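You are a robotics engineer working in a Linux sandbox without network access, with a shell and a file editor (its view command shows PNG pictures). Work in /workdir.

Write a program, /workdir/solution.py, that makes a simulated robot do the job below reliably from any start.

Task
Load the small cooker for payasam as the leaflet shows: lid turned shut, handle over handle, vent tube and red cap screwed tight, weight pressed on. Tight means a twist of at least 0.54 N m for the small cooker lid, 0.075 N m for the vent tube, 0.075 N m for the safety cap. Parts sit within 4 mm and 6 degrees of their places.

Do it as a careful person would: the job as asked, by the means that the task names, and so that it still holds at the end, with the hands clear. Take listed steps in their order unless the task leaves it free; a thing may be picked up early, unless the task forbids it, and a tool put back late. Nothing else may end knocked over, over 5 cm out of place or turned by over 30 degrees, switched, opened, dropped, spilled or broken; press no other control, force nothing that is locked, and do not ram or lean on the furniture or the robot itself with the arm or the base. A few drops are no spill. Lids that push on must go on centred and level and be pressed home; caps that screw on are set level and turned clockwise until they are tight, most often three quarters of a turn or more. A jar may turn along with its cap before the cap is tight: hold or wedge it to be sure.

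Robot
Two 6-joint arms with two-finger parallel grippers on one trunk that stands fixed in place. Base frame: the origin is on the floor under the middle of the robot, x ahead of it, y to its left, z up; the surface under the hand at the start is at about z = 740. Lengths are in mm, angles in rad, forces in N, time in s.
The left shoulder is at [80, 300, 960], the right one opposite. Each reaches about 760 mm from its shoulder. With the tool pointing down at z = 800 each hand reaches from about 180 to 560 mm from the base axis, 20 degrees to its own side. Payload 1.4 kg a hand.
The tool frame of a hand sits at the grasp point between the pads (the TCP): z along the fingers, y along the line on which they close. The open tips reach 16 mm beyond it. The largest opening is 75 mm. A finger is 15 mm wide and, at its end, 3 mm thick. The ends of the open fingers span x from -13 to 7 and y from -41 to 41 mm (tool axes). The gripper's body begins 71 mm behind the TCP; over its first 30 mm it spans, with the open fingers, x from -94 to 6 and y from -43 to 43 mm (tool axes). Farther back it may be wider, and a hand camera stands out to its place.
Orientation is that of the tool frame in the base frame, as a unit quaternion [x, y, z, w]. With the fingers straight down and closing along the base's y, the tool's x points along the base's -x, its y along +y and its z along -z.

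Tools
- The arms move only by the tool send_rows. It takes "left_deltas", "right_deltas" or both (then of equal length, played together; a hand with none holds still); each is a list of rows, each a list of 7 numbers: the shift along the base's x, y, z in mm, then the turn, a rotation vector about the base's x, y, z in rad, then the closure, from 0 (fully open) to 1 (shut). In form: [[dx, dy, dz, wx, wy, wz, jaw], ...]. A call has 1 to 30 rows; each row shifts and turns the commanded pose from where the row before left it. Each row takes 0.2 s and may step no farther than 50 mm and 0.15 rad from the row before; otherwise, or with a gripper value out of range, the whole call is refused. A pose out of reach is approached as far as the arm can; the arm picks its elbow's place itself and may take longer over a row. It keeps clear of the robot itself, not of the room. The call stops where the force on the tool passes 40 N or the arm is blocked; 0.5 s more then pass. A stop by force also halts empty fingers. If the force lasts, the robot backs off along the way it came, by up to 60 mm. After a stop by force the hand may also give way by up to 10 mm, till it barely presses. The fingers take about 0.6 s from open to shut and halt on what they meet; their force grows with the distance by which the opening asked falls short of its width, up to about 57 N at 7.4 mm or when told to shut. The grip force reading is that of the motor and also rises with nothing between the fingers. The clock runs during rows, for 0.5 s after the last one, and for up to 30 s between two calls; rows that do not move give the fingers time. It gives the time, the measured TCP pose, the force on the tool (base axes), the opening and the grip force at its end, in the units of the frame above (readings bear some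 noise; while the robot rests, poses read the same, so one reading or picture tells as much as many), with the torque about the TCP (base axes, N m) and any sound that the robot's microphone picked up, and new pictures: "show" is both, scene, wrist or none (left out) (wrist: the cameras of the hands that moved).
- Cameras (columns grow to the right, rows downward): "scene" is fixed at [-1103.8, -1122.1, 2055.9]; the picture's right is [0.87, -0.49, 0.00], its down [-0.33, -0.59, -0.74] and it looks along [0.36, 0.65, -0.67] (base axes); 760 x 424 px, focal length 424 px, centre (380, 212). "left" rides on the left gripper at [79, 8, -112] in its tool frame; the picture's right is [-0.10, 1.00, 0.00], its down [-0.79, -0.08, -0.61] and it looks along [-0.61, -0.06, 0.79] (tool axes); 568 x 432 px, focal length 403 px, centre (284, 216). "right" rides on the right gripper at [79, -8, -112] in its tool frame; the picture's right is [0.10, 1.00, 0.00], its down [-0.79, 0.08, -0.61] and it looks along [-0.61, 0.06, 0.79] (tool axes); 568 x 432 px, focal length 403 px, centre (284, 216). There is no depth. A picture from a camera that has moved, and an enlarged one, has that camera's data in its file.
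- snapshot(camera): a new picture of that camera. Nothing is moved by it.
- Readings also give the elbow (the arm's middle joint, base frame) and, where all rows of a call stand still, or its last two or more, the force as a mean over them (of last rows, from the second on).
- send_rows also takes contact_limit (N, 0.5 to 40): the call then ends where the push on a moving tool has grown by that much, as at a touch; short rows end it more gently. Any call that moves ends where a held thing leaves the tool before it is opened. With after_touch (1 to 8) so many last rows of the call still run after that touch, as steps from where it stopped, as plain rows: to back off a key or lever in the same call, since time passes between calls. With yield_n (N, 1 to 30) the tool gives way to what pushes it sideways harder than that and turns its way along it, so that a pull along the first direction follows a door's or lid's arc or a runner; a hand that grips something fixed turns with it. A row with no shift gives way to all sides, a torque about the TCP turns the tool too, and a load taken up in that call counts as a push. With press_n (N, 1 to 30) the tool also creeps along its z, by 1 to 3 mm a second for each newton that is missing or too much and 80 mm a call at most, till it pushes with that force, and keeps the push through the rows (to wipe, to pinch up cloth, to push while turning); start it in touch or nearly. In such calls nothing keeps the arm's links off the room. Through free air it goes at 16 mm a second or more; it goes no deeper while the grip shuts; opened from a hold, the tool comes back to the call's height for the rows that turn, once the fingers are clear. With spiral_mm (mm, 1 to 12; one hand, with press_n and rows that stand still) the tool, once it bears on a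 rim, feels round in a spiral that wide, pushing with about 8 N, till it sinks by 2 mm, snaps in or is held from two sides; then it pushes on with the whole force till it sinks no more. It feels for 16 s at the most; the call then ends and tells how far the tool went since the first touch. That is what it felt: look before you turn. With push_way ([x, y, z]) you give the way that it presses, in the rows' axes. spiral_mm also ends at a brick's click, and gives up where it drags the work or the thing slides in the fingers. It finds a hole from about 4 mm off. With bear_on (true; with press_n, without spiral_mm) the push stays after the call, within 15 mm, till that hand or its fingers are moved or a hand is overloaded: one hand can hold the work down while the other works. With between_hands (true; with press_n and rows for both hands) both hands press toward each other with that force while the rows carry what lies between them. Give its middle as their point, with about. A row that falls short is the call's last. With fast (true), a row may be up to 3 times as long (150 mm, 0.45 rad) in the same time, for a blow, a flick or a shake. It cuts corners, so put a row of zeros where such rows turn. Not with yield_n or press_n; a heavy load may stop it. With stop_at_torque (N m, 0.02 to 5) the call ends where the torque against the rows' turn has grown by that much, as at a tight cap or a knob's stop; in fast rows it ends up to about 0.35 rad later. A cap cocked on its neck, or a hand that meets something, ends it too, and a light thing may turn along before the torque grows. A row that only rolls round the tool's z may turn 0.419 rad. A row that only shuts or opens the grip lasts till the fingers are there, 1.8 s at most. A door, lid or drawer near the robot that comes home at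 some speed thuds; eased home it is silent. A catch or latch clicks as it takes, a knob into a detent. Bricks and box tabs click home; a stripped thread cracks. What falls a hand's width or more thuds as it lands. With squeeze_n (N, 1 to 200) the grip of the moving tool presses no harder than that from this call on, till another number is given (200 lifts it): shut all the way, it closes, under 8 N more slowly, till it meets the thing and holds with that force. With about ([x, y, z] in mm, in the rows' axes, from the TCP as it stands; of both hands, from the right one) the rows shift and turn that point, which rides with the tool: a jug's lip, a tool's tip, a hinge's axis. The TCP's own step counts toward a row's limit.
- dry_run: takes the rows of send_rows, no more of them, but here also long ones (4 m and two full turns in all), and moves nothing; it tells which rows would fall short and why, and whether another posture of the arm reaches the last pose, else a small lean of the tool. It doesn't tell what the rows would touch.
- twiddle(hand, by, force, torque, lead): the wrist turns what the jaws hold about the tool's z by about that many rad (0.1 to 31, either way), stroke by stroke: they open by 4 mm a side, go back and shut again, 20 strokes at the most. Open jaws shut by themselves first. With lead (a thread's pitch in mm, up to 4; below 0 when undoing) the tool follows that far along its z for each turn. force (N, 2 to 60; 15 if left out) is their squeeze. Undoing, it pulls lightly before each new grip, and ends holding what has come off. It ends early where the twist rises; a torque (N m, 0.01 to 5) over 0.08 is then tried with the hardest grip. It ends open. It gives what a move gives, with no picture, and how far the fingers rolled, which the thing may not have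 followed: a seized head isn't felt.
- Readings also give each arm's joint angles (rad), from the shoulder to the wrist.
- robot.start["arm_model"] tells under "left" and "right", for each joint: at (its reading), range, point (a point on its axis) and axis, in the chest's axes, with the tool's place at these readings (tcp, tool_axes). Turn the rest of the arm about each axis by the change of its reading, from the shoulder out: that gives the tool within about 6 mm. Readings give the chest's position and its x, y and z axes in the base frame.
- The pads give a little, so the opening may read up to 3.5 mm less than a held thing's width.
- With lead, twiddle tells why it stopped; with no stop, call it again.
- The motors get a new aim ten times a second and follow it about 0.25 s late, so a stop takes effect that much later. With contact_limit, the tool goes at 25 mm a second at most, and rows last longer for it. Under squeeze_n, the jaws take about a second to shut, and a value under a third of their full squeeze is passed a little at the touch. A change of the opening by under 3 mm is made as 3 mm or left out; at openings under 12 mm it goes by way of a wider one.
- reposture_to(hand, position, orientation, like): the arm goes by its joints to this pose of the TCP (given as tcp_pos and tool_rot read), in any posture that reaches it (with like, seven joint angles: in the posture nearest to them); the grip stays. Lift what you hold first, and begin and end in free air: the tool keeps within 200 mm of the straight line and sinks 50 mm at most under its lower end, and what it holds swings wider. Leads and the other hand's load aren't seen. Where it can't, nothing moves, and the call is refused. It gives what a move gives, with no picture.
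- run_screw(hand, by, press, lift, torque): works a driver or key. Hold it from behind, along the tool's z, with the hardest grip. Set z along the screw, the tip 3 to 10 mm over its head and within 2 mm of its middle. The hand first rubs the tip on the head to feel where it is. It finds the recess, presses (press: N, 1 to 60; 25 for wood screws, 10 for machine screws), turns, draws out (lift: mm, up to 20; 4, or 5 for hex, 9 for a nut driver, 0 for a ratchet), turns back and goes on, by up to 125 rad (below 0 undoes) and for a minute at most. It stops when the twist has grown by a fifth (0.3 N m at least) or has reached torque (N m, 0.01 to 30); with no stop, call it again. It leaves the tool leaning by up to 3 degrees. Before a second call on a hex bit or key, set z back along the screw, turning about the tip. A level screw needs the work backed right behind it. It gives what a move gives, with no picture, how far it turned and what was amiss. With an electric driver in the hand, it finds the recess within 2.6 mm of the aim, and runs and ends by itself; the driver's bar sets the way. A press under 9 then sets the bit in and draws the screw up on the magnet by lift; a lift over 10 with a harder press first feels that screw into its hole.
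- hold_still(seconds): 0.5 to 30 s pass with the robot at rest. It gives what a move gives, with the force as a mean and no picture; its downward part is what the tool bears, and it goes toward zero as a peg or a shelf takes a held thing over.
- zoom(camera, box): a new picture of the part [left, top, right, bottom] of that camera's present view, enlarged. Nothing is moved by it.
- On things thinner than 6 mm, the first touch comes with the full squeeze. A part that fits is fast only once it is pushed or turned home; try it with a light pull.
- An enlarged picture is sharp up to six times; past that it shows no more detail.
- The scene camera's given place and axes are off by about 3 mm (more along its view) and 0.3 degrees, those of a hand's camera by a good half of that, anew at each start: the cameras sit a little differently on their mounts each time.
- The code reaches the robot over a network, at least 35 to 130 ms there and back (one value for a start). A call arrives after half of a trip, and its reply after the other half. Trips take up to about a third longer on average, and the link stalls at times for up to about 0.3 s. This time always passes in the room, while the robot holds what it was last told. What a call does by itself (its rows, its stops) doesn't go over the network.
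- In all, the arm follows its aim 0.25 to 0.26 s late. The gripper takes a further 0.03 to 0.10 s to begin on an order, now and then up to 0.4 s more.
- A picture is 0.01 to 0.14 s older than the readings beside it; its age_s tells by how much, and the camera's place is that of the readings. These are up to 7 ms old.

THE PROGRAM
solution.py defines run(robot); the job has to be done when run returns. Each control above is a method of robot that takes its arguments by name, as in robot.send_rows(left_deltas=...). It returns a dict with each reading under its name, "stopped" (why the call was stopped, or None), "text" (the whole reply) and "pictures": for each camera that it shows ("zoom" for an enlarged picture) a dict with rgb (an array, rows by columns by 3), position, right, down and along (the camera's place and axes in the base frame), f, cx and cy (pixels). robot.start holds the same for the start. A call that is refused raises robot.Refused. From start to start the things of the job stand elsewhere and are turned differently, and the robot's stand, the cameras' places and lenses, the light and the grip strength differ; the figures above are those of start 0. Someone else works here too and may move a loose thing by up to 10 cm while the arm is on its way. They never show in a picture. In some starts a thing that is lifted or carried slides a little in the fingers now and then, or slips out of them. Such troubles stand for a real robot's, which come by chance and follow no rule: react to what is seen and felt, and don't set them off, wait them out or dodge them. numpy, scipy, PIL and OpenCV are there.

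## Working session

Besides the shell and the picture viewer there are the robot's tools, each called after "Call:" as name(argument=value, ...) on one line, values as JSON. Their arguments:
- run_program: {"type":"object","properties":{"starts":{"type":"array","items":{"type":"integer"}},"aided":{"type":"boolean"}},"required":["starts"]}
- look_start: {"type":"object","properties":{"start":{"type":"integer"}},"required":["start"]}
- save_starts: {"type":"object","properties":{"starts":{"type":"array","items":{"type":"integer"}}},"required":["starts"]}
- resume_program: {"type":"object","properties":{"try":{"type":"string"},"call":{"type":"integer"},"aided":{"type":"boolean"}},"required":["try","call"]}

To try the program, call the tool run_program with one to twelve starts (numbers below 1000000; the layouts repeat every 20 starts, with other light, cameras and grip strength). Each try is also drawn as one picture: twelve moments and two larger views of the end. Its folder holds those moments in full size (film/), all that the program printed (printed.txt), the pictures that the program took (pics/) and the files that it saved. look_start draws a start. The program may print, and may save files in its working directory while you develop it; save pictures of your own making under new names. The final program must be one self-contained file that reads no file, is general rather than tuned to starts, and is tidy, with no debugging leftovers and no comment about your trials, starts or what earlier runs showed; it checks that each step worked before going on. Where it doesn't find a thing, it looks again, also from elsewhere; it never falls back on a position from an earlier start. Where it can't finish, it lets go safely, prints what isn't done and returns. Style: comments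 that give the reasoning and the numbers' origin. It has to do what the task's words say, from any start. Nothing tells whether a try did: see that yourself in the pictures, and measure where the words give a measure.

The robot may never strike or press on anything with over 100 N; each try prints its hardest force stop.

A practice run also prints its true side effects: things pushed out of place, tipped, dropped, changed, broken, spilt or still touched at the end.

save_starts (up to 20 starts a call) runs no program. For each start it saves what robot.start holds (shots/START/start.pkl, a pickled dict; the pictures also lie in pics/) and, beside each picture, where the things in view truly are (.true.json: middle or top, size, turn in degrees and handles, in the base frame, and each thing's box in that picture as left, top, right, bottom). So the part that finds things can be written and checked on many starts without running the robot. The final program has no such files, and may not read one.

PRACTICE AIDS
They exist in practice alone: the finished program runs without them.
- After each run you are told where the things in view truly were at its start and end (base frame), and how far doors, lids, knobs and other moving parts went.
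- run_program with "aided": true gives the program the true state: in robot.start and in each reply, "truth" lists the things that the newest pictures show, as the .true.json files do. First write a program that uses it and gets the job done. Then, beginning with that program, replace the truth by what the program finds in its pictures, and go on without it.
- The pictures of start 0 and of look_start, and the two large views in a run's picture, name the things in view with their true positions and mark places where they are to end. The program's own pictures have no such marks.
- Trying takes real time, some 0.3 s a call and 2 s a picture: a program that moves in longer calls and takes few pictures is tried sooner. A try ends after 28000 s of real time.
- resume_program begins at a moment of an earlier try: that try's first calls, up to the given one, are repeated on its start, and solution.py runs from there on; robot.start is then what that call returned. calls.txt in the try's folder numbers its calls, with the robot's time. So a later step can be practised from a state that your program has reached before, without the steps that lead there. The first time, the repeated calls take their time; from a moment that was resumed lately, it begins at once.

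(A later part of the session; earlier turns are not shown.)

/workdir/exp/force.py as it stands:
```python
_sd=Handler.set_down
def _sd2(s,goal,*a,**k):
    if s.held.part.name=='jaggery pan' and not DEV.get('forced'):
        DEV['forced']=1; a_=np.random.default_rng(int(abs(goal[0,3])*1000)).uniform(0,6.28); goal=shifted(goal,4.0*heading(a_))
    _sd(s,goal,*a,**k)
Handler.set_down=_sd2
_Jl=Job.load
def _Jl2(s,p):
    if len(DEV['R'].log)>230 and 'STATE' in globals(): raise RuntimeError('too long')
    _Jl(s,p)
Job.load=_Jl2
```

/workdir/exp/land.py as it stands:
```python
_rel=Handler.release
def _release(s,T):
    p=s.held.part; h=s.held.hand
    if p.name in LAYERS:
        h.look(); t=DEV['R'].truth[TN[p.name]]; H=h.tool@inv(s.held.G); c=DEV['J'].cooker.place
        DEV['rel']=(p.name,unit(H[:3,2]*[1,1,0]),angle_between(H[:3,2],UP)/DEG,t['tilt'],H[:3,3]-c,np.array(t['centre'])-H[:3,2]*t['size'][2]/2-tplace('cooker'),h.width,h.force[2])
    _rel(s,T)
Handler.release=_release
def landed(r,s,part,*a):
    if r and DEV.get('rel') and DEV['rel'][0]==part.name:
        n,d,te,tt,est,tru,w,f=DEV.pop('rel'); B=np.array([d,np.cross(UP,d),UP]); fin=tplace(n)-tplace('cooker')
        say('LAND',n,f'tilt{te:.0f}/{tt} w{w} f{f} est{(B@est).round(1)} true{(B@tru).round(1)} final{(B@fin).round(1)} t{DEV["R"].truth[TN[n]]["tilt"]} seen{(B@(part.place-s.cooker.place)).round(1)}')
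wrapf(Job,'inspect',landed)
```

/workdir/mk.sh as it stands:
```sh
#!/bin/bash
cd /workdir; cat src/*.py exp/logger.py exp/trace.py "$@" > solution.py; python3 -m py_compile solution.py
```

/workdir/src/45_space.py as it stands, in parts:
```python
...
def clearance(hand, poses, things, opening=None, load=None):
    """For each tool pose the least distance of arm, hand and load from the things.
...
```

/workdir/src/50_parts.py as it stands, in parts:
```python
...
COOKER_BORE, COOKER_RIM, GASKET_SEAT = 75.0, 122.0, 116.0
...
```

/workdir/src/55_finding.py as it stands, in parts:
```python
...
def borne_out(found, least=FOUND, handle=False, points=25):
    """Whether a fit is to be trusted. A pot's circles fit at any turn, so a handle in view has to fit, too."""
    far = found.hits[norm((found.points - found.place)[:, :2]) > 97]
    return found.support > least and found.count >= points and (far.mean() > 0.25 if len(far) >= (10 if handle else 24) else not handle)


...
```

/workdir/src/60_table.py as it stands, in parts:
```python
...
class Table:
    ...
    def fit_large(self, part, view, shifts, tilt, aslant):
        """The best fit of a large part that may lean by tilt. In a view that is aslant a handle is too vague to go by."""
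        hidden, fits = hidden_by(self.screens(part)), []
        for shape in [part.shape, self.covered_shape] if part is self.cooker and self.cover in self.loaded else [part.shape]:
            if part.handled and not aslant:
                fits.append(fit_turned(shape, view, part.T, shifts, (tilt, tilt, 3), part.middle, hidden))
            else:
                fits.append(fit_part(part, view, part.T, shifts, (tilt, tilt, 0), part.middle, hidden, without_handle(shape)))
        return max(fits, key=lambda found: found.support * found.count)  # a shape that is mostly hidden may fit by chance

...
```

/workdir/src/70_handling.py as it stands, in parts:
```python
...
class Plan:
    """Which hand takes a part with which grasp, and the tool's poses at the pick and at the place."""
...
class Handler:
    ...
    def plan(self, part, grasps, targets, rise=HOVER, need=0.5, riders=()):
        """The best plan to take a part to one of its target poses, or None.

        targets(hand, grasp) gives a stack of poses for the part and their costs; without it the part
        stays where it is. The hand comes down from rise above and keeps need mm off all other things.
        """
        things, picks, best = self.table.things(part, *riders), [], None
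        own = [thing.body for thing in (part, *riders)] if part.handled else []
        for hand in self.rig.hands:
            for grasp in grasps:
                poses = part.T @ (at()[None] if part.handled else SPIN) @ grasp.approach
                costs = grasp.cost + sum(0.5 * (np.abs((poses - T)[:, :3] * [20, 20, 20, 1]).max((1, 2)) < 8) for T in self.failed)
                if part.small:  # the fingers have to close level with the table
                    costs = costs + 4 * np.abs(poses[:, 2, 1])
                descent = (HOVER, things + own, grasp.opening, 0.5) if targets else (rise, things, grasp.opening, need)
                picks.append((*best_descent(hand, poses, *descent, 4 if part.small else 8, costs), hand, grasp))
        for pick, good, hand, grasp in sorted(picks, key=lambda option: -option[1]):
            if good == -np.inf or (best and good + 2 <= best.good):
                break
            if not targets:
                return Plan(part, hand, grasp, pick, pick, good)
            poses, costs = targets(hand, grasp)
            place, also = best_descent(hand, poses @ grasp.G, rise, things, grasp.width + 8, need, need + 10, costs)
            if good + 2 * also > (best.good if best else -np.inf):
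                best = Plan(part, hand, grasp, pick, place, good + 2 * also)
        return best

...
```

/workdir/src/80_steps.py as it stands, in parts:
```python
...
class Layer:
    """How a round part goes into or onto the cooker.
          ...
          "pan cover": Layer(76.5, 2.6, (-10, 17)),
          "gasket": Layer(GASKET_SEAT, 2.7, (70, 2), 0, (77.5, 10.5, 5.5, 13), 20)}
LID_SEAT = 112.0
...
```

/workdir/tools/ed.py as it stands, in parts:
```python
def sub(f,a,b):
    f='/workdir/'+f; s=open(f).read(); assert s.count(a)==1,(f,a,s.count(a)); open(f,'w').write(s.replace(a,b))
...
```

```bash
cd /workdir && python3 - <<'E'
import sys; sys.path.insert(0,'tools')
from ed import *
sub('src/70_handling.py','''                break
            if not targets:
                return Plan(part, hand, grasp, pick, pick, good)''','''                break
            closing = np.linspace(grasp.width + 3, grasp.opening, 4)[:-1]
            if min(clearance(hand, pick, things, opening) for opening in closing) < min(need, -1):
                continue  # closing, the fingers would catch something else as well, such as a tray's rim
            if not targets:
                return Plan(part, hand, grasp, pick, pick, good)''')
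sub('src/70_handling.py','''costs = grasp.cost + sum(0.5 * (np.abs((poses - T)[:, :3] * [20, 20, 20, 1]).max((1, 2)) < 8) for T in self.failed)''',
'''costs = grasp.cost + sum(np.abs((poses - T)[:, :3] * [20, 20, 20, 1]).max((1, 2)) < 8 for T in self.failed)''')
sub('src/80_steps.py','Layer(GASKET_SEAT, 2.7,','Layer(GASKET_SEAT, 2.3,')
sub('src/60_table.py','''        return max(fits, key=lambda found: found.support * found.count)  # a shape that is mostly hidden may fit by chance''',
'''        # A shape that is mostly hidden may fit by chance, so of those that fit well the one with more edges in view counts.
        return max(fits, key=lambda found: (borne_out(found, 0.5, points=40), found.support * found.count))''')
E
./mk.sh; (time python3 tools/plans.py 0 1 2 3 4 5 6 7 8 9 > /tmp/plans_after_a.txt 2>&1 &  python3 tools/plans.py 10 11 12 13 14 15 16 17 18 19 > /tmp/plans_after_b.txt 2>&1; wait); diff /tmp/plans_before_a.txt /tmp/plans_after_a.txt; diff /tmp/plans_before_b.txt /tmp/plans_after_b.txt; cat tools/dev.py | head -20
```

```text
1c1
< 0 [ 338. -140.] r1.9 r2.4 r2.2 r3.0 r1.5 | lid l1.9 r3.0 r-0.7 | v[245, 235, 215] ----------r1.4 r1.8 r2.4 | r[245, 235, 215] r2.3 | w[245, 235, 215] r0.9 r2.7
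---
> 0 [ 338. -140.] r1.9 r2.4 r2.2 r3.0 r1.5 | lid l1.9 r3.0 r-0.7 | v[245, 235, 215] ----------r1.4 r1.8 r2.4 | r[245, 235, 215] r2.3 | w[245, 235, 215] ----------r1.5 r2.6 r2.7
7c7
< 6 [ 338. -159.] r1.9 r2.4 r2.2 r3.0 r1.5 | lid l1.8 r3.0 r-0.7 | v[245, 235, 215] r1.0 r2.4 | r[245, 235, 215] r2.3 | w[245, 235, 215] r0.9 r2.7
---
> 6 [ 338. -159.] r1.9 r2.4 r2.2 r3.0 r1.5 | lid l1.8 r3.0 r-0.7 | v[245, 235, 215] r0.3 r2.4 | r[245, 235, 215] r2.3 | w[245, 235, 215] r0.8 r2.7
import glob, pickle, sys, time
import numpy as np
np.set_printoptions(suppress=True,precision=2,linewidth=200)
for f in sorted(glob.glob('/workdir/src/*.py')): exec(compile(open(f).read(),f,'exec'),globals())
class FakeRobot:
    def __init__(s,st): s.start=st
def sheet(ims,cols,name,scale=1.0,flip=True):
    h,w=ims[0].shape[:2]; rows=(len(ims)+cols-1)//cols
    W=np.zeros((h*rows,w*cols,3),np.uint8)
    for i,im in enumerate(ims):
        im=np.clip(im,0,255).astype(np.uint8)
        im=cv2.resize(im,(w,h)) if im.shape[:2]!=(h,w) else im
        W[(i//cols)*h:(i//cols+1)*h,(i%cols)*w:(i%cols+1)*w]=im[::-1,::-1] if flip else im
    if scale!=1: W=cv2.resize(W,None,fx=scale,fy=scale,interpolation=cv2.INTER_AREA)
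    cv2.imwrite('/workdir/pics/'+name+'.png',W[...,::-1])
def dots(im,uv,col=(255,0,255),r=1):
    for u,v in np.reshape(uv,(-1,2)):
        if np.isfinite(u+v) and abs(u)<5000 and abs(v)<5000: cv2.circle(im,(int(round(u*16)),int(round(v*16))),int(r*16),col,-1,cv2.LINE_AA,4)
def u8(v,gain=1): return np.clip(v.rgb*gain,0,255).astype(np.uint8)
def draw(v,shape,T,im=None,col=(255,0,255),r=.8):
real	2m34.965s
user	2m31.918s
sys	0m1.672s
```

```bash
cd /workdir && ./mk.sh exp/land.py exp/force.py exp/m3.py && cat exp/m3.py | head -60
```

```text
wrapf(Hand,'sink',lambda r,h,d:say(' sink',d,round(r,1),h.force))
wrapf(Job,'see_lid',lambda r,s:say('see_lid',r,f'apart{wrap(s.lid.yaw-s.cooker.yaw)/DEG:.1f}',tell('lid'),tell('cooker')))
wrapf(Job,'tighten_lid',lambda r,s:say('tighten',r))
wrapf(Job,'twist',lambda r,s,h,p,a:say('twist',p.name,round(a/DEG),'M',r,tell(p.name)))
wrapf(Job,'on_post',lambda r,s,p,v:say('on_post',p.name,r,tell(p.name),tell('cooker')))
@traced
def run(R):
    J=begin(R)
    steps=[(p.name,J.load,p) for p in J.layers]+[('lid',J.close_lid),('vent tube',J.screw_on,J.vent),('red cap',J.screw_on,J.cap),('weight',J.press_on,J.weight)]
    for name,*step in steps:
        if name in [p.name for p in J.table.loaded] or name in globals().get('SKIP',()): continue
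        if not attempt(J,*step): print('GAVE UP',name); return
        checkpoint(name)
        if name==globals().get('UNTIL'): break
    J.table.park(*J.rig.hands)
wrapf(Job,'see_handles',lambda r,s,h:say('see_handles',f'lid{s.lid.yaw/DEG:.1f} apart{s.apart/DEG:.1f}',tell('lid'),tell('cooker')))
```

Call:
run_program(starts=[148,149,150,151,152,153,154,155], aided=true)

```text
start 148: the program ran to its end; ended at 1768 s after 855 calls; force stops 0; side effects: none; picture: runs/058_start148/film.png
truly, at the start (base frame, mm): small cooker middle [505.0, -131.0, 801.0], turned 179.0 degrees; cooker grid middle [592.0, 79.0, 753.0], turned 95.0 degrees; dal pan middle [441.0, -322.0, 762.0], turned -97.0 degrees; jaggery pan middle [577.0, -302.0, 762.0], turned 2.0 degrees; pan cover middle [433.0, 66.0, 757.0], turned 95.0 degrees; rubber gasket middle [485.0, -555.0, 749.0], turned 90.0 degrees; small cooker lid middle [497.0, 269.0, 769.0], turned -85.0 degrees; vent tube middle [654.0, -491.0, 750.0], turned -23.0 degrees; safety cap middle [372.0, -535.0, 751.0], turned 83.0 degrees; whistle weight middle [310.0, -331.0, 752.0], turned -99.0 degrees; green tray middle [485.0, -455.0, 746.0], turned -90.0 degrees; green tray middle [502.0, 212.0, 746.0], turned -85.0 degrees
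truly, at the end (base frame, mm): small cooker middle [354.0, -62.0, 801.0], turned 127.0 degrees; small cooker lid middle [352.0, -57.0, 877.0], turned 125.0 degrees; vent tube middle [380.0, -96.0, 909.0], turned -31.0 degrees; whistle weight middle [380.0, -96.0, 929.0], turned -112.0 degrees; green tray middle [485.0, -455.0, 746.0], turned -90.0 degrees; green tray middle [502.0, 212.0, 746.0], turned -85.0 degrees
Trouble: the fingers did not close on the jaggery pan as they should.
Trouble: the jaggery pan is not where it was.
Trouble: the pan cover does not hang in the fingers as it should.
Trouble: the vent tube is no longer on its stud.

start 149: the program ran to its end; ended at 1375 s after 674 calls; force stops 0; side effects: none; picture: runs/058_start149/film.png
truly, at the start (base frame, mm): small cooker middle [429.0, -182.0, 801.0], turned -178.0 degrees; cooker grid middle [522.0, 13.0, 753.0], turned 86.0 degrees; dal pan middle [360.0, -365.0, 762.0], turned 90.0 degrees; jaggery pan middle [510.0, -365.0, 762.0], turned 90.0 degrees; pan cover middle [362.0, 24.0, 757.0], turned 86.0 degrees; rubber gasket middle [435.0, -605.0, 749.0], turned 90.0 degrees; small cooker lid middle [456.0, 215.0, 769.0], turned -94.0 degrees; vent tube middle [647.0, -436.0, 750.0], turned 164.0 degrees; safety cap middle [272.0, -440.0, 747.0], turned 39.0 degrees; whistle weight middle [392.0, -481.0, 756.0], turned -43.0 degrees; green tray middle [452.0, 158.0, 746.0], turned -94.0 degrees; green tray middle [435.0, -505.0, 746.0], turned -90.0 degrees
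truly, at the end (base frame, mm): small cooker middle [322.0, -99.0, 801.0], turned 119.0 degrees; small cooker lid middle [320.0, -95.0, 877.0], turned 119.0 degrees; vent tube middle [343.0, -137.0, 909.0], turned 42.0 degrees; safety cap middle [272.0, -440.0, 747.0], turned 39.0 degrees; whistle weight middle [392.0, -481.0, 757.0], turned -1.0 degrees; green tray middle [435.0, -505.0, 746.0], turned -90.0 degrees; green tray middle [452.0, 158.0, 746.0], turned -94.0 degrees
Trouble: the fingers did not close on the jaggery pan as they should.
Trouble: no hand can take the part where it lies.
Trouble: no hand can take the part where it lies.
Trouble: no hand can take the part where it lies.
Trouble: no hand can take the part where it lies.
Trouble: no hand can take the part where it lies.
Trouble: no hand can take the part where it lies.
GAVE UP red cap

start 150: the program ran to its end; ended at 1670 s after 793 calls; force stops 1, the hardest at 40 N; side effects: none; picture: runs/058_start150/film.png
truly, at the start (base frame, mm): small cooker middle [403.0, -184.0, 801.0], turned 179.0 degrees; cooker grid middle [533.0, 13.0, 753.0], turned 89.0 degrees; dal pan middle [360.0, -365.0, 762.0], turned 90.0 degrees; jaggery pan middle [510.0, -365.0, 762.0], turned 90.0 degrees; pan cover middle [373.0, 17.0, 757.0], turned 89.0 degrees; rubber gasket middle [435.0, -605.0, 749.0], turned 90.0 degrees; small cooker lid middle [458.0, 212.0, 769.0], turned -91.0 degrees; vent tube middle [607.0, -310.0, 750.0], turned -49.0 degrees; safety cap middle [322.0, -577.0, 751.0], turned -7.0 degrees; whistle weight middle [361.0, -454.0, 756.0], turned 5.0 degrees; green tray middle [456.0, 155.0, 746.0], turned -91.0 degrees; green tray middle [435.0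, -505.0, 746.0], turned -90.0 degrees
truly, at the end (base frame, mm): small cooker middle [320.0, -101.0, 801.0], turned 119.0 degrees; small cooker lid middle [316.0, -97.0, 877.0], turned 120.0 degrees; vent tube middle [340.0, -139.0, 909.0], turned -77.0 degrees; safety cap middle [366.0, -184.0, 901.0], turned 120.0 degrees; whistle weight middle [340.0, -139.0, 929.0], turned 87.0 degrees; green tray middle [435.0, -505.0, 746.0], turned -90.0 degrees; green tray middle [457.0, 155.0, 746.0], turned -91.0 degrees
Trouble: the fingers did not close on the jaggery pan as they should.
Trouble: the cooker is not where it was.
Trouble: the lid slipped out of the fingers.

start 151: the program ran to its end; ended at 2064 s after 989 calls; force stops 0; side effects: none; picture: runs/058_start151/film.png
truly, at the start (base frame, mm): small cooker middle [486.0, -133.0, 801.0], turned 180.0 degrees; cooker grid middle [586.0, 73.0, 753.0], turned 95.0 degrees; dal pan middle [416.0, -314.0, 762.0], turned -66.0 degrees; jaggery pan middle [556.0, -321.0, 762.0], turned 89.0 degrees; pan cover middle [426.0, 58.0, 757.0], turned 95.0 degrees; rubber gasket middle [478.0, -560.0, 749.0], turned 89.0 degrees; small cooker lid middle [487.0, 262.0, 769.0], turned -85.0 degrees; vent tube middle [689.0, -373.0, 750.0], turned -145.0 degrees; safety cap middle [480.0, -425.0, 751.0], turned 89.0 degrees; whistle weight middle [359.0, -506.0, 756.0], turned 13.0 degrees; green tray middle [480.0, -460.0, 746.0], turned -91.0 degrees; green tray middle [493.0, 205.0, 746.0], turned -85.0 degrees
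truly, at the end (base frame, mm): small cooker middle [358.0, -75.0, 801.0], turned 118.0 degrees; small cooker lid middle [357.0, -70.0, 877.0], turned 117.0 degrees; vent tube middle [378.0, -113.0, 909.0], turned -21.0 degrees; safety cap middle [402.0, -159.0, 901.0], turned 162.0 degrees; whistle weight middle [378.0, -113.0, 929.0], turned -51.0 degrees; green tray middle [480.0, -460.0, 746.0], turned -91.0 degrees; green tray middle [493.0, 205.0, 746.0], turned -85.0 degrees
Trouble: the jaggery pan slipped out of the fingers.
Trouble: the fingers did not close on the jaggery pan as they should.
Trouble: the fingers don't get round the weight.
Trouble: the fingers don't get round the weight.
Trouble: the fingers don't get round the weight.
Trouble: the fingers don't get round the weight.

start 152: the program ran to its end; ended at 1786 s after 857 calls; force stops 0; side effects: none; picture: runs/058_start152/film.png
truly, at the start (base frame, mm): small cooker middle [352.0, 23.0, 801.0], turned -176.0 degrees; cooker grid middle [438.0, 237.0, 753.0], turned 93.0 degrees; dal pan middle [294.0, -165.0, 762.0], turned 89.0 degrees; jaggery pan middle [444.0, -168.0, 762.0], turned 89.0 degrees; pan cover middle [278.0, 230.0, 757.0], turned 93.0 degrees; rubber gasket middle [365.0, -406.0, 749.0], turned 89.0 degrees; small cooker lid middle [349.0, 430.0, 769.0], turned -87.0 degrees; vent tube middle [468.0, -286.0, 754.0], turned 21.0 degrees; safety cap middle [354.0, -249.0, 751.0], turned 121.0 degrees; green tray middle [352.0, 373.0, 746.0], turned -87.0 degrees; green tray middle [366.0, -306.0, 746.0], turned -91.0 degrees; cooker leaflet middle [658.0, -69.0, 873.0], turned -93.0 degrees
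truly, at the end (base frame, mm): small cooker middle [323.0, 26.0, 801.0], turned 121.0 degrees; small cooker lid middle [321.0, 31.0, 877.0], turned 120.0 degrees; vent tube middle [345.0, -11.0, 909.0], turned -157.0 degrees; safety cap middle [371.0, -56.0, 901.0], turned -93.0 degrees; whistle weight middle [345.0, -11.0, 929.0], turned -123.0 degrees; green tray middle [352.0, 373.0, 746.0], turned -87.0 degrees; green tray middle [366.0, -306.0, 746.0], turned -91.0 degrees; yellow tray middle [340.0, -715.0, 757.0], turned -90.0 degrees
Trouble: the dal pan is not where it was.
Trouble: the lid is not where it was.
Trouble: the fingers met something beside the weight.
Trouble: the fingers met something beside the weight.
Trouble: the fingers met something beside the weight.

start 153: the program ran to its end; ended at 1802 s after 870 calls; force stops 0; side effects: none; picture: runs/058_start153/film.png
truly, at the start (base frame, mm): small cooker middle [411.0, -81.0, 801.0], turned 177.0 degrees; cooker grid middle [461.0, 107.0, 753.0], turned 85.0 degrees; dal pan middle [310.0, -265.0, 762.0], turned 90.0 degrees; jaggery pan middle [460.0, -265.0, 762.0], turned 90.0 degrees; pan cover middle [302.0, 120.0, 757.0], turned 85.0 degrees; rubber gasket middle [400.0, -507.0, 749.0], turned 96.0 degrees; small cooker lid middle [398.0, 310.0, 769.0], turned -95.0 degrees; vent tube middle [508.0, -378.0, 754.0], turned 140.0 degrees; safety cap middle [304.0, -385.0, 751.0], turned 111.0 degrees; whistle weight middle [214.0, -351.0, 752.0], turned 118.0 degrees; green tray middle [393.0, 253.0, 746.0], turned -95.0 degrees; green tray middle [385.0, -405.0, 746.0], turned -90.0 degrees
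truly, at the end (base frame, mm): small cooker middle [334.0, -33.0, 801.0], turned 118.0 degrees; small cooker lid middle [331.0, -29.0, 877.0], turned 118.0 degrees; vent tube middle [354.0, -72.0, 909.0], turned -23.0 degrees; safety cap middle [378.0, -117.0, 901.0], turned -143.0 degrees; whistle weight middle [354.0, -72.0, 929.0], turned 132.0 degrees; green tray middle [385.0, -405.0, 746.0], turned -90.0 degrees; green tray middle [393.0, 253.0, 746.0], turned -95.0 degrees
Trouble: the right hand was stopped on its way (stopped in row 6 (right hand): the held thing left the tool; the commanded pose is now the measured one).
Trouble: the right hand was stopped on its way (stopped in row 4 (right hand): the held thing left the tool; the commanded pose is now the measured one).
Trouble: the pan cover is not where it was.
Trouble: the lid slipped out of the fingers.

start 154: the program ran to its end; ended at 2665 s after 1128 calls; force stops 0; side effects: none; picture: runs/058_start154/film.png
truly, at the start (base frame, mm): small cooker middle [539.0, 12.0, 801.0], turned -180.0 degrees; cooker grid middle [622.0, 205.0, 753.0], turned 92.0 degrees; dal pan middle [460.0, -165.0, 762.0], turned 90.0 degrees; jaggery pan middle [610.0, -165.0, 762.0], turned 90.0 degrees; pan cover middle [462.0, 199.0, 757.0], turned 92.0 degrees; rubber gasket middle [535.0, -405.0, 749.0], turned 90.0 degrees; small cooker lid middle [533.0, 399.0, 769.0], turned -88.0 degrees; vent tube middle [732.0, -245.0, 750.0], turned 89.0 degrees; safety cap middle [414.0, -367.0, 751.0], turned 132.0 degrees; whistle weight middle [419.0, -289.0, 756.0], turned -3.0 degrees; green tray middle [535.0, -305.0, 746.0], turned -90.0 degrees; green tray middle [536.0,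 342.0, 746.0], turned -88.0 degrees
truly, at the end (base frame, mm): small cooker middle [388.0, 33.0, 801.0], turned 144.0 degrees; cooker grid middle [425.0, 5.0, 753.0], turned 107.0 degrees; dal pan middle [428.0, 4.0, 774.0], turned 152.0 degrees; jaggery pan middle [421.0, 9.0, 808.0], turned 117.0 degrees; pan cover middle [462.0, 198.0, 757.0], turned 92.0 degrees; rubber gasket middle [535.0, -405.0, 749.0], turned 90.0 degrees; small cooker lid middle [533.0, 399.0, 769.0], turned -88.0 degrees; vent tube middle [732.0, -245.0, 750.0], turned 89.0 degrees; safety cap middle [414.0, -367.0, 751.0], turned 132.0 degrees; whistle weight middle [419.0, -289.0, 757.0], turned 23.0 degrees; green tray middle [535.0, -305.0, 746.0], turned -90.0 degrees; cooker leaflet middle [848.0, 19.0, 873.0], turned -96.0 degrees; green tray middle [536.0, 342.0, 746.0], turned -88.0 degrees
Trouble: the left hand was stopped on its way (stopped in row 5 (left hand): the held thing left the tool; the commanded pose is now the measured one).
Trouble: the left hand was stopped on its way (stopped in row 7 (left hand): the held thing left the tool; the commanded pose is now the measured one).
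Trouble: the fingers did not close on the jaggery pan as they should.
Trouble: the jaggery pan does not come to sit right.
Trouble: the jaggery pan does not come to sit right.
Trouble: the jaggery pan does not come to sit right.
Trouble: the jaggery pan does not come to sit right.
Trouble: the jaggery pan does not come to sit right.
GAVE UP jaggery pan

start 155: the program ran to its end; ended at 2108 s after 1014 calls; force stops 0; side effects: none; picture: runs/058_start155/film.png
truly, at the start (base frame, mm): small cooker middle [461.0, -82.0, 801.0], turned -179.0 degrees; cooker grid middle [541.0, 96.0, 753.0], turned 90.0 degrees; dal pan middle [360.0, -277.0, 762.0], turned 93.0 degrees; jaggery pan middle [509.0, -269.0, 762.0], turned 93.0 degrees; pan cover middle [381.0, 95.0, 757.0], turned 90.0 degrees; rubber gasket middle [492.0, -505.0, 749.0], turned -158.0 degrees; small cooker lid middle [459.0, 293.0, 769.0], turned -90.0 degrees; vent tube middle [596.0, -363.0, 754.0], turned 23.0 degrees; safety cap middle [399.0, -367.0, 751.0], turned -136.0 degrees; whistle weight middle [329.0, -443.0, 756.0], turned -15.0 degrees; green tray middle [460.0, 236.0, 746.0], turned -90.0 degrees; green tray middle [441.0, -413.0, 746.0], turned -87.0 degrees
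truly, at the end (base frame, mm): small cooker middle [305.0, -41.0, 801.0], turned 142.0 degrees; small cooker lid middle [301.0, -38.0, 877.0], turned 142.0 degrees; vent tube middle [339.0, -67.0, 909.0], turned 24.0 degrees; safety cap middle [380.0, -99.0, 901.0], turned 3.0 degrees; whistle weight middle [339.0, -67.0, 929.0], turned 161.0 degrees; green tray middle [441.0, -413.0, 746.0], turned -87.0 degrees; green tray middle [460.0, 236.0, 746.0], turned -90.0 degrees
Trouble: the lid is not where it was.
Trouble: no hand can take the part where it lies.
Trouble: the red cap does not get tight.
```

```bash
cd /workdir; python3 tools/audit.py 058_start148 058_start149 058_start150 058_start151 058_start152 058_start153 058_start154 058_start155; cat last.sh
```

```text
148 grid0.7/753 dal1.7/774 jagg2.2/807t4 pan1.1/832t4 gask1.7/861 lid0.3/877y-2 vent0.3/909 red1.1/901 weig0.3/929
149 grid0.8/753 dal1.7/774 jagg1.8/807t3 pan1.0/831t3 gask1.0/861 lid0.9/877y0 vent0.7/909 red275.4/747 weig345.8/757t90
150 grid1.7/753 dal2.9/774 jagg1.0/807t5 pan3.6/832t5 gask1.7/861 lid0.7/877y1 vent1.0/909 red0.2/901 weig1.0/929
151 grid1.3/753 dal1.0/774 jagg2.0/807t5 pan0.3/832t5 gask0.3/861 lid0.7/877y-1 vent0.3/909 red0.6/901 weig0.3/929
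152 grid2.1/753 dal1.7/774 jagg2.4/805 pan1.7/829 gask1.1/861 lid0.0/877y-1 vent0.4/909 red1.1/901 weig0.4/929
153 grid1.7/753 dal3.9/774 jagg2.5/805 pan1.7/829 gask1.7/861 lid0.9/877y0 vent1.3/909 red0.6/901 weig1.3/929
154 grid3.8/753 dal6.7/774 jagg1.9/808t14 pan194.1/757 gask427.9/749 lid452.3/769y128 vent409.8/750t90 red348.0/751 weig304.4/757t90
155 grid1.4/753 dal1.3/774 jagg2.3/805 pan1.9/829 gask0.8/861 lid0.3/877y0 vent0.5/909 red0.5/901 weig0.5/929
#!/bin/bash
# last.sh RUN [from] [count] [width]
cd /workdir; grep '^#' runs/$1/log.txt | sed 's/  */ /g; s/\[ /[/g; s/ \]/]/g; s/^# //' | awk -v a=${2:-0} '$1+0>=a || $1!~/^[0-9]/' | head -${3:-80} | cut -c1-${4:-150}
```

```bash
cd /workdir && for r in 148 149 150 151; do echo == $r; grep -nE "TROUBLE|LAND jag|inspect jag|nudged|set_anew|rides|CHECK" runs/058_start$r/log.txt | cut -c1-230 | sed -n 1,22p; done
```

```text
== 148
64:# 51 CHECKPOINT survey
153:# 109 CHECKPOINT grid
220:# 149 CHECKPOINT dal pan
225:# 152  fit inspect jaggery pan r s0.33 n73 d[-2.05 10.49  0.29] tilt0.3 err[-200.23  209.66   43.29]
226:# 152  fit inspect jaggery pan r s0.55 n123 d[  0.91   1.94 -26.82] tilt3.6 err[-197.27  201.1    16.18]
227:# 152 inspect jaggery pan False
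280:# 186  fit inspect jaggery pan r s0.55 n122 d[-1.2   0.55  0.34] tilt0.6 err[ 1.96 -1.93 -1.66]
281:# 186  fit inspect jaggery pan r s0.57 n139 d[-3.32  0.37  3.39] tilt4.3 err[-0.17 -2.1   1.39]
282:# 186 inspect jaggery pan True [-1.2   0.55 47.34] TRUE[-1.23  1.01 49.  ] y-39 t4
283:# 186 LAND jaggery pan tilt4/3 w2.2 f1.9 est[ 1.9  3.7 51.1] true[ 2.4  2.4 54. ] final[ 1.3  0.9 49. ] t4 seen[ 0.8  1.  47.3]
288:# 189  fit inspect jaggery pan r s0.70 n174 d[-2.59  1.66  2.39] tilt3.1 err[-0.22 -0.26  0.39]
289:# 189  fit inspect jaggery pan r s0.66 n164 d[-3.2   1.65  3.13] tilt3.7 err[-0.84 -0.27  1.13]
290:# 189 inspect jaggery pan True [-2.59  1.66 49.39] TRUE[-1.23  1.01 49.  ] y-39 t4
315:# 205 set_anew TRUE[-2.23  3.01 49.  ] y-36 t4 TRUE[-0.23  2.01 16.  ] y32 t0
320:# 208  fit inspect jaggery pan r s0.54 n120 d[-2.    2.52  0.21] tilt0.0 err[ 2.14 -2.23 -1.79]
321:# 208  fit inspect jaggery pan r s0.58 n136 d[-3.04  2.88  1.71] tilt1.9 err[ 1.1  -1.86 -0.29]
322:# 208 inspect jaggery pan True [-2.    2.52 47.21] TRUE[-2.23  3.01 49.  ] y-36 t4
323:# 208 LAND jaggery pan tilt7/4 w2.2 f5.1 est[-7.4  5.6 48.4] true[-3.1  3.6 49.1] final[-1.1  3.6 49. ] t4 seen[-1.   3.  47.2]
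328:# 211  fit inspect jaggery pan r s0.68 n168 d[-3.49  3.94  2.25] tilt3.1 err[-0.19  0.13  0.25]
329:# 211  fit inspect jaggery pan r s0.70 n171 d[-4.3   3.21  3.43] tilt3.6 err[-1.   -0.6   1.43]
330:# 211 inspect jaggery pan True [-3.49  3.94 49.25] TRUE[-2.23  3.01 49.  ] y-36 t4
344:# 220 TROUBLE the fingers did not close on the jaggery pan as they should
== 149
65:# 52 CHECKPOINT survey
151:# 107 CHECKPOINT grid
216:# 147 CHECKPOINT dal pan
221:# 150  fit inspect jaggery pan r s0.44 n97 d[-0.17  5.06  0.41] tilt0.9 err[-165.03  229.91   43.41]
222:# 150  fit inspect jaggery pan r s0.63 n146 d[ -2.29  -0.41 -27.23] tilt2.6 err[-167.16  224.44   15.77]
223:# 150 inspect jaggery pan False
274:# 184  fit inspect jaggery pan r s0.49 n108 d[ 0.62 -2.1   3.74] tilt1.8 err[ 1.61 -0.08  1.74]
275:# 184  fit inspect jaggery pan r s0.55 n123 d[-1.19 -2.4   6.43] tilt2.6 err[-0.2  -0.37  4.43]
276:# 184 inspect jaggery pan True [ 0.62 -2.1  50.74] TRUE[ 1.29 -2.55 49.  ] y37 t4
277:# 184 LAND jaggery pan tilt2/1 w2.6 f1.8 est[-2.   3.9 49. ] true[-1.4  3.7 51. ] final[-0.9  2.7 49. ] t4 seen[-0.3  2.2 50.7]
282:# 187  fit inspect jaggery pan r s0.78 n192 d[ 1.62 -2.77  2.55] tilt4.1 err[3.45 0.13 0.55]
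283:# 187  fit inspect jaggery pan r s0.79 n193 d[ 1.62 -2.84  2.61] tilt4.2 err[3.45 0.06 0.61]
284:# 187 inspect jaggery pan True [ 1.62 -2.77 49.55] TRUE[ 1.29 -2.55 49.  ] y37 t4
310:# 204 set_anew TRUE[ 1.29 -2.55 49.  ] y39 t4 TRUE[-0.71 -1.55 16.  ] y-177 t0
315:# 207  fit inspect jaggery pan r s0.42 n93 d[ 0.65 -1.97  2.33] tilt1.7 err[1.47 0.13 0.33]
316:# 207  fit inspect jaggery pan r s0.54 n120 d[-1.03 -2.71  6.39] tilt1.8 err[-0.2  -0.62  4.39]
317:# 207 inspect jaggery pan True [ 0.65 -1.97 49.33] TRUE[ 1.29 -2.55 49.  ] y39 t4
318:# 207 LAND jaggery pan tilt6/4 w2.3 f9.8 est[-2.   0.7 46.6] true[-3.5  2.3 49.1] final[-1.7  2.3 49. ] t4 seen[-1.   1.8 49.3]
323:# 210  fit inspect jaggery pan r s0.81 n196 d[ 1.95 -3.04  2.71] tilt4.5 err[ 3.84 -0.34  0.71]
324:# 210  fit inspect jaggery pan r s0.80 n194 d[ 1.86 -3.25  2.96] tilt4.8 err[ 3.74 -0.55  0.96]
325:# 210 inspect jaggery pan True [ 1.95 -3.04 49.71] TRUE[ 1.29 -2.55 49.  ] y39 t4
351:# 227 set_anew TRUE[-0.71 -2.55 49.  ] y38 t3 TRUE[-2.71 -1.55 16.  ] y-178 t0
== 150
65:# 52 CHECKPOINT survey
167:# 121 nudged grid [4.58 2.01] lag4.0 TRUE[-4.71 -1.55  4.  ] y103 t0
189:# 136 nudged grid [4.12 1.27] lag8.3 TRUE[-3.71 -1.55  4.  ] y103 t0
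211:# 151 nudged grid [3.34 0.71] lag10.0 TRUE[-1.71 -0.55  4.  ] y103 t0
219:# 154 CHECKPOINT grid
284:# 194 CHECKPOINT dal pan
289:# 197  fit inspect jaggery pan r s0.48 n107 d[-1.71 -0.49 -0.87] tilt0.3 err[-156.5   272.11   42.13]
290:# 197  fit inspect jaggery pan r s0.80 n178 d[ -1.57   1.24 -28.24] tilt1.0 err[-156.36  273.84   14.76]
291:# 197 inspect jaggery pan False
350:# 236  fit inspect jaggery pan r s0.68 n150 d[ 0.78 -1.31  3.47] tilt1.8 err[ 2.61 -0.85  1.47]
351:# 236  fit inspect jaggery pan r s0.70 n155 d[ 0.3  -2.57  4.57] tilt3.2 err[ 2.13 -2.11  2.57]
352:# 236 inspect jaggery pan True [ 0.78 -1.31 50.47] TRUE[ 0.82 -2.13 49.  ] y71 t5
353:# 236 LAND jaggery pan tilt6/7 w2.0 f-2.0 est[-3.2 -1.7 49.8] true[-4.3  0.1 52.1] final[-2.3  0.1 49. ] t5 seen[-1.5 -0.2 50.5]
358:# 239  fit inspect jaggery pan r s0.91 n224 d[ 2.15 -2.84  2.43] tilt5.0 err[ 4.81 -1.6   0.43]
359:# 239  fit inspect jaggery pan r s0.90 n223 d[ 2.21 -2.88  2.42] tilt5.1 err[ 4.87 -1.65  0.42]
360:# 239 inspect jaggery pan True [ 2.15 -2.84 49.43] TRUE[ 0.82 -2.13 49.  ] y71 t5
374:# 248 TROUBLE the fingers did not close on the jaggery pan as they should
381:# 253  fit inspect jaggery pan r s0.73 n162 d[ 0.77 -1.59  4.34] tilt2.0 err[ 3.45 -0.93  2.34]
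382:# 253  fit inspect jaggery pan r s0.70 n156 d[ 0.51 -2.34  4.95] tilt3.0 err[ 3.18 -1.67  2.95]
383:# 253 inspect jaggery pan True [ 0.77 -1.59 51.34] TRUE[ 0.82 -2.13 49.  ] y71 t5
396:# 263 nudged jaggery pan [-0.98  2.22] lag1.5 TRUE[ 0.82 -2.13 49.  ] y71 t5
401:# 266  fit inspect jaggery pan r s0.65 n145 d[ 0.72 -1.37  4.  ] tilt1.9 err[ 2.33 -0.56  2.  ]
== 151
109:# 95 CHECKPOINT survey
198:# 153 CHECKPOINT grid
279:# 206 nudged dal pan [ 4.97 -3.12] lag1.5 TRUE[-0.71  0.45 16.  ] y62 t0
288:# 210 CHECKPOINT dal pan
293:# 213  fit inspect jaggery pan r s0.38 n84 d[-2.04  0.04 -1.68] tilt1.1 err[-175.1   203.75   41.32]
294:# 213  fit inspect jaggery pan r s0.49 n121 d[ -4.06   0.64 -25.08] tilt4.0 err[-177.11  204.35   17.92]
295:# 213 inspect jaggery pan False
328:# 233 TROUBLE the jaggery pan slipped out of the fingers
334:# 237  fit inspect jaggery pan r s0.36 n79 d[-2.81 -1.3  -1.19] tilt0.8 err[-178.05  194.63   41.81]
335:# 237  fit inspect jaggery pan r s0.50 n118 d[  1.43   2.78 -28.13] tilt7.9 err[-173.81  198.71   14.87]
336:# 237 inspect jaggery pan False
389:# 270  fit inspect jaggery pan r s0.46 n103 d[-2.87  0.63 -0.18] tilt0.5 err[ 3.37 -0.99 -2.18]
390:# 270  fit inspect jaggery pan r s0.51 n113 d[-3.2  -0.52 -0.65] tilt2.6 err[ 3.03 -2.13 -2.65]
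391:# 270 inspect jaggery pan True [-2.87  0.63 46.82] TRUE[-3.71  0.45 49.  ] y42 t5
392:# 270 LAND jaggery pan tilt5/3 w2.7 f0.8 est[ 3.6 -3.6 51. ] true[ 4.1 -3.9 55.1] final[ 2.9 -2.3 49. ] t5 seen[ 2.1 -2.  46.8]
397:# 273  fit inspect jaggery pan r s0.56 n134 d[-4.47  1.53  2.16] tilt3.4 err[3.51 0.73 0.16]
398:# 273  fit inspect jaggery pan r s0.61 n144 d[-5.19  0.59  2.94] tilt3.6 err[ 2.79 -0.21  0.94]
399:# 273 inspect jaggery pan True [-4.47  1.53 49.16] TRUE[-3.71  0.45 49.  ] y42 t5
414:# 283 TROUBLE the fingers did not close on the jaggery pan as they should
482:# 340  fit inspect jaggery pan r s0.48 n107 d[-2.73  0.44  0.12] tilt0.8 err[ 3.64  0.02 -1.88]
483:# 340  fit inspect jaggery pan r s0.50 n110 d[-1.74  0.87  0.05] tilt3.0 err[ 4.62  0.45 -1.95]
484:# 340 inspect jaggery pan True [-2.73  0.44 47.12] TRUE[-3.71  0.45 49.  ] y42 t5
```

```bash
cd /workdir && sed -n 283,350p runs/058_start148/log.txt | cut -c1-220; cat /tmp/e.py 2>/dev/null | head -20
```

```text
# 186 LAND jaggery pan tilt4/3 w2.2 f1.9 est[ 1.9  3.7 51.1] true[ 2.4  2.4 54. ] final[ 1.3  0.9 49. ] t4 seen[ 0.8  1.  47.3]
187 t387.0 send_rows right {'right_deltas': 1} p[355.5, -94.4, 1010.0] F[0.2, -0.2, -0.4] M[-0.02, 0.0, 0.03] w75.0 g0.0  
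188 t392.4 send_rows right {'right_deltas': 24} p[343.1, -121.5, 937.0] F[1.9, 1.3, -0.1] M[0.0, 0.04, 0.02] w75.0 g0.0  
189 t393.2 send_rows right {'right_deltas': 1, 'show': 'wrist'} p[343.0, -121.5, 937.0] F[1.6, 0.8, 0.7] M[0.03, 0.01, 0.01] w75.0 g0.1  
# 189  fit fit_large body r s0.59 n116 d[-0.78  0.55  0.39] tilt0.0 
# 189  fit inspect jaggery pan r s0.70 n174 d[-2.59  1.66  2.39] tilt3.1 err[-0.22 -0.26  0.39]
# 189  fit inspect jaggery pan r s0.66 n164 d[-3.2   1.65  3.13] tilt3.7 err[-0.84 -0.27  1.13]
# 189 inspect jaggery pan True [-2.59  1.66 49.39] TRUE[-1.23  1.01 49.  ] y-39 t4
# 189 see_tilt True a33 est3.1 [ 0.05 -0.01] [-1.89  1.1  49.39] TRUE[-1.23  1.01 49.  ] y-39 t4
190 t394.9 send_rows right {'right_deltas': 1} p[343.9, -121.7, 937.4] F[-1.2, -0.3, -1.0] M[0.01, 0.01, -0.01] w12.7 g0.1  
191 t398.4 send_rows right {'right_deltas': 15} p[348.2, -139.9, 936.4] F[0.2, -0.4, -1.0] M[0.02, 0.0, -0.01] w12.7 g0.0  
192 t399.4 send_rows right {'right_deltas': 2} p[347.0, -138.7, 938.3] F[-0.1, -1.1, 0.0] M[0.01, 0.0, 0.04] w12.7 g0.1  
193 t403.1 send_rows right {'right_deltas': 9, 'contact_limit': 18} p[345.7, -140.1, 865.7] F[-0.4, -0.9, 0.1] M[0.0, 0.06, 0.01] w12.7 g0.0  
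194 t403.9 send_rows right {'right_deltas': 1, 'show': 'wrist'} p[345.6, -140.1, 865.7] F[-0.4, 0.4, 0.8] M[-0.03, 0.01, 0.0] w12.7 g0.1  
# 194  fit dip jaggery pan r s0.46 n69 d[-0.15  0.49 -1.52] tilt3.1 err[ 0.33 -0.32 -1.13]
195 t405.7 send_rows right {'right_deltas': 5, 'contact_limit': 10} p[345.4, -139.3, 852.9] F[-0.4, 0.6, 0.4] M[0.03, 0.01, 0.02] w12.7 g0.1  
196 t407.0 send_rows right {'right_deltas': 4, 'contact_limit': 10} p[347.1, -139.7, 847.4] F[0.6, 0.4, 0.3] M[-0.04, 0.0, -0.04] w12.7 g0.0  
197 t408.4 send_rows right {'right_deltas': 4, 'contact_limit': 10} p[345.4, -139.0, 842.4] F[-0.1, 0.0, 0.8] M[0.0, 0.0, 0.03] w12.7 g0.2  
# 197  lower 0.7 [-0.1  0.   0.8]
198 t409.8 send_rows right {'right_deltas': 3, 'squeeze_n': 200} p[345.5, -139.1, 842.6] F[1.1, -0.2, -0.2] M[-0.03, 0.06, -0.03] w2.2 g58.0  
# 198  grip 2.2 [ 1.1 -0.2 -0.2]
199 t410.9 send_rows right {'right_deltas': 3} p[343.6, -141.5, 851.7] F[-0.7, 0.3, -2.4] M[-0.09, 0.06, 0.03] w2.2 g58.2  
200 t411.7 send_rows right {'right_deltas': 1, 'show': 'wrist'} p[343.7, -141.4, 851.8] F[-0.5, -1.0, -2.6] M[-0.09, 0.05, 0.01] w2.2 g58.1  
# 200  fit regard jaggery pan r s0.54 n46 d[-6.06  2.49 -3.39] tilt6.7 err[-2.49  0.6   2.54]
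# 200  fit regard jaggery pan r s0.55 n46 d[-7.77  2.66 -2.11] tilt7.2 err[-4.21  0.77  3.82]
# 200  fit regard jaggery pan r s0.53 n45 d[-6.26  2.16 -3.14] tilt6.8 err[-2.7   0.26  2.79]
201 t413.9 send_rows right {'right_deltas': 5, 'contact_limit': 10} p[348.0, -140.0, 845.4] F[-2.8, -0.9, -1.0] M[-0.05, 0.04, -0.02] w2.2 g57.7  
202 t415.3 send_rows right {'right_deltas': 4, 'contact_limit': 10} p[346.7, -140.2, 840.9] F[-0.4, -0.8, 5.0] M[0.0, 0.02, -0.01] w2.2 g58.2  
# 202  lower 2.3 [-0.4 -0.8  5. ]
203 t416.0 send_rows right {'right_deltas': 1, 'show': 'wrist'} p[346.7, -140.2, 840.9] F[-1.2, 0.1, 5.1] M[-0.03, 0.05, 0.0] w2.2 g58.0  
204 t417.8 send_rows right {'right_deltas': 1} p[346.6, -140.0, 841.3] F[1.3, -0.4, 0.0] M[-0.03, -0.03, 0.02] w8.4 g0.1  
205 t420.8 send_rows right {'right_deltas': 12} p[353.0, -136.7, 943.2] F[0.2, 0.3, -0.3] M[0.02, 0.01, 0.01] w8.4 g0.0  
# 205 set_anew TRUE[-2.23  3.01 49.  ] y-36 t4 TRUE[-0.23  2.01 16.  ] y32 t0
206 t422.2 send_rows right {'right_deltas': 1} p[353.4, -136.4, 944.3] F[1.4, -0.5, 0.6] M[0.0, -0.02, 0.02] w75.0 g0.1  
207 t425.6 send_rows right {'right_deltas': 14} p[355.2, -94.4, 1010.6] F[-0.3, 0.9, -0.6] M[-0.03, -0.04, 0.0] w75.0 g0.1  
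208 t426.3 send_rows right {'right_deltas': 1, 'show': 'wrist'} p[355.3, -94.4, 1010.7] F[-1.3, -0.2, -0.6] M[-0.05, -0.02, 0.01] w75.0 g0.0  
# 208  fit fit_large cooker r s0.85 n203 d[ 0.91 -1.32 -0.51] tilt0.0 err[ 1.91 -1.73 -0.51]
# 208  fit inspect jaggery pan r s0.54 n120 d[-2.    2.52  0.21] tilt0.0 err[ 2.14 -2.23 -1.79]
# 208  fit inspect jaggery pan r s0.58 n136 d[-3.04  2.88  1.71] tilt1.9 err[ 1.1  -1.86 -0.29]
# 208 inspect jaggery pan True [-2.    2.52 47.21] TRUE[-2.23  3.01 49.  ] y-36 t4
# 208 LAND jaggery pan tilt7/4 w2.2 f5.1 est[-7.4  5.6 48.4] true[-3.1  3.6 49.1] final[-1.1  3.6 49. ] t4 seen[-1.   3.  47.2]
209 t427.7 send_rows right {'right_deltas': 1} p[355.3, -94.4, 1010.7] F[-0.7, 0.0, -0.6] M[-0.03, -0.02, 0.03] w75.0 g0.1  
210 t433.1 send_rows right {'right_deltas': 24} p[342.2, -121.2, 936.1] F[2.4, 0.5, -0.1] M[0.06, 0.01, 0.0] w75.0 g0.0  
211 t433.8 send_rows right {'right_deltas': 1, 'show': 'wrist'} p[342.2, -121.2, 936.1] F[1.0, 0.9, 0.4] M[0.04, 0.01, 0.01] w75.0 g0.3  
# 211  fit fit_large body r s0.64 n126 d[-0.83  0.94  0.4 ] tilt0.0 
# 211  fit inspect jaggery pan r s0.68 n168 d[-3.49  3.94  2.25] tilt3.1 err[-0.19  0.13  0.25]
# 211  fit inspect jaggery pan r s0.70 n171 d[-4.3   3.21  3.43] tilt3.6 err[-1.   -0.6   1.43]
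# 211 inspect jaggery pan True [-3.49  3.94 49.25] TRUE[-2.23  3.01 49.  ] y-36 t4
# 211 see_tilt True a33 est3.1 [ 0.05 -0.03] [-2.74  3.23 49.25] TRUE[-2.23  3.01 49.  ] y-36 t4
212 t435.6 send_rows right {'right_deltas': 1} p[342.0, -121.0, 935.8] F[1.9, 0.0, 0.4] M[0.05, 0.04, -0.01] w13.0 g0.1  
213 t439.1 send_rows right {'right_deltas': 15} p[355.9, -140.3, 942.0] F[0.5, 0.3, 0.2] M[0.06, 0.0, -0.01] w13.0 g0.1  
214 t440.1 send_rows right {'right_deltas': 2} p[354.4, -139.8, 941.3] F[1.9, 0.5, -0.4] M[-0.02, 0.01, 0.01] w13.0 g0.0  
215 t443.7 send_rows right {'right_deltas': 9, 'contact_limit': 18} p[352.2, -140.9, 869.9] F[0.4, -0.4, 1.7] M[0.01, 0.02, -0.01] w13.0 g0.0  
216 t444.5 send_rows right {'right_deltas': 1, 'show': 'wrist'} p[352.2, -141.0, 869.8] F[0.4, 0.7, 1.2] M[-0.02, 0.05, 0.0] w13.0 g0.1  
# 216  fit dip jaggery pan r s0.47 n76 d[-0.    0.49 -1.55] tilt3.1 err[ 0.56 -0.09 -1.3 ]
217 t446.3 send_rows right {'right_deltas': 5, 'contact_limit': 10} p[352.8, -139.7, 856.6] F[-0.2, -0.1, 0.6] M[0.03, -0.01, 0.03] w13.0 g0.0  
218 t447.4 send_rows right {'right_deltas': 3, 'contact_limit': 10} p[352.5, -139.5, 850.1] F[-1.6, -1.1, -0.1] M[-0.01, 0.04, -0.01] w13.0 g0.0  
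219 t448.6 send_rows right {'right_deltas': 3, 'contact_limit': 10} p[353.1, -140.3, 847.3] F[0.1, 0.0, 0.4] M[0.04, 0.03, -0.01] w13.0 g0.1  
# 219  lower 0.8 [0.1 0.  0.4]
220 t450.0 send_rows right {'right_deltas': 3, 'squeeze_n': 200} p[352.9, -140.1, 846.2] F[0.7, 0.4, -0.1] M[0.02, 0.03, -0.04] w0.0 g44.7  
# 220  grip 0.0 [ 0.7  0.4 -0.1]
# 220 TROUBLE the fingers did not close on the jaggery pan as they should
221 t450.9 send_rows right {'right_deltas': 1} p[353.3, -141.0, 846.2] F[-0.3, 0.7, 0.3] M[-0.01, -0.03, 0.0] w8.1 g0.1  
222 t452.5 send_rows right {'right_deltas': 5} p[354.1, -140.6, 884.9] F[-0.3, 0.1, -0.7] M[0.01, -0.03, -0.02] w8.1 g0.1  
223 t453.7 send_rows right {'right_deltas': 1} p[354.4, -140.4, 886.2] F[-0.5, -0.3, -0.7] M[-0.01, -0.03, 0.0] w75.0 g0.1  
224 t458.1 send_rows right {'right_deltas': 19} p[354.4, -94.0, 1010.3] F[-0.9, -0.3, -1.3] M[-0.02, -0.02, 0.02] w75.0 g0.0  
225 t458.8 send_rows right {'right_deltas': 1, 'show': 'wrist'} p[354.4, -94.0, 1010.4] F[-0.4, -0.1, -0.7] M[0.02, 0.0, 0.01] w75.0 g0.0  
# 225  fit fit_large cooker r s0.86 n207 d[ 0.42 -1.3  -0.3 ] tilt0.0 err[ 1.5  -1.61 -0.3 ]
import sys; sys.path.insert(0,'/workdir/tools')
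from offl import *
np.set_printoptions(precision=1,suppress=True)
st,log,ex=pickle.load(open(f'/workdir/runs/{sys.argv[1]}/log.pkl','rb'))
for i in range(int(sys.argv[2]),int(sys.argv[3])):
    n,kw,r=log[i-1]
    if n!='send_rows': continue
    s='right' if 'right_deltas' in kw else 'left'; d=np.array(kw[s+'_deltas'])
    print(i,s[0],d[:,:3].sum(0),{k:v for k,v in kw.items() if 'deltas' not in k},np.array(r[s+'_tcp_pos']),np.array(r[s+'_contact_force']),r[s+'_gripper_width'],np.round(r[s+'_joint angles'],2).tolist(),(r['stopped'] or '')[:40])
```

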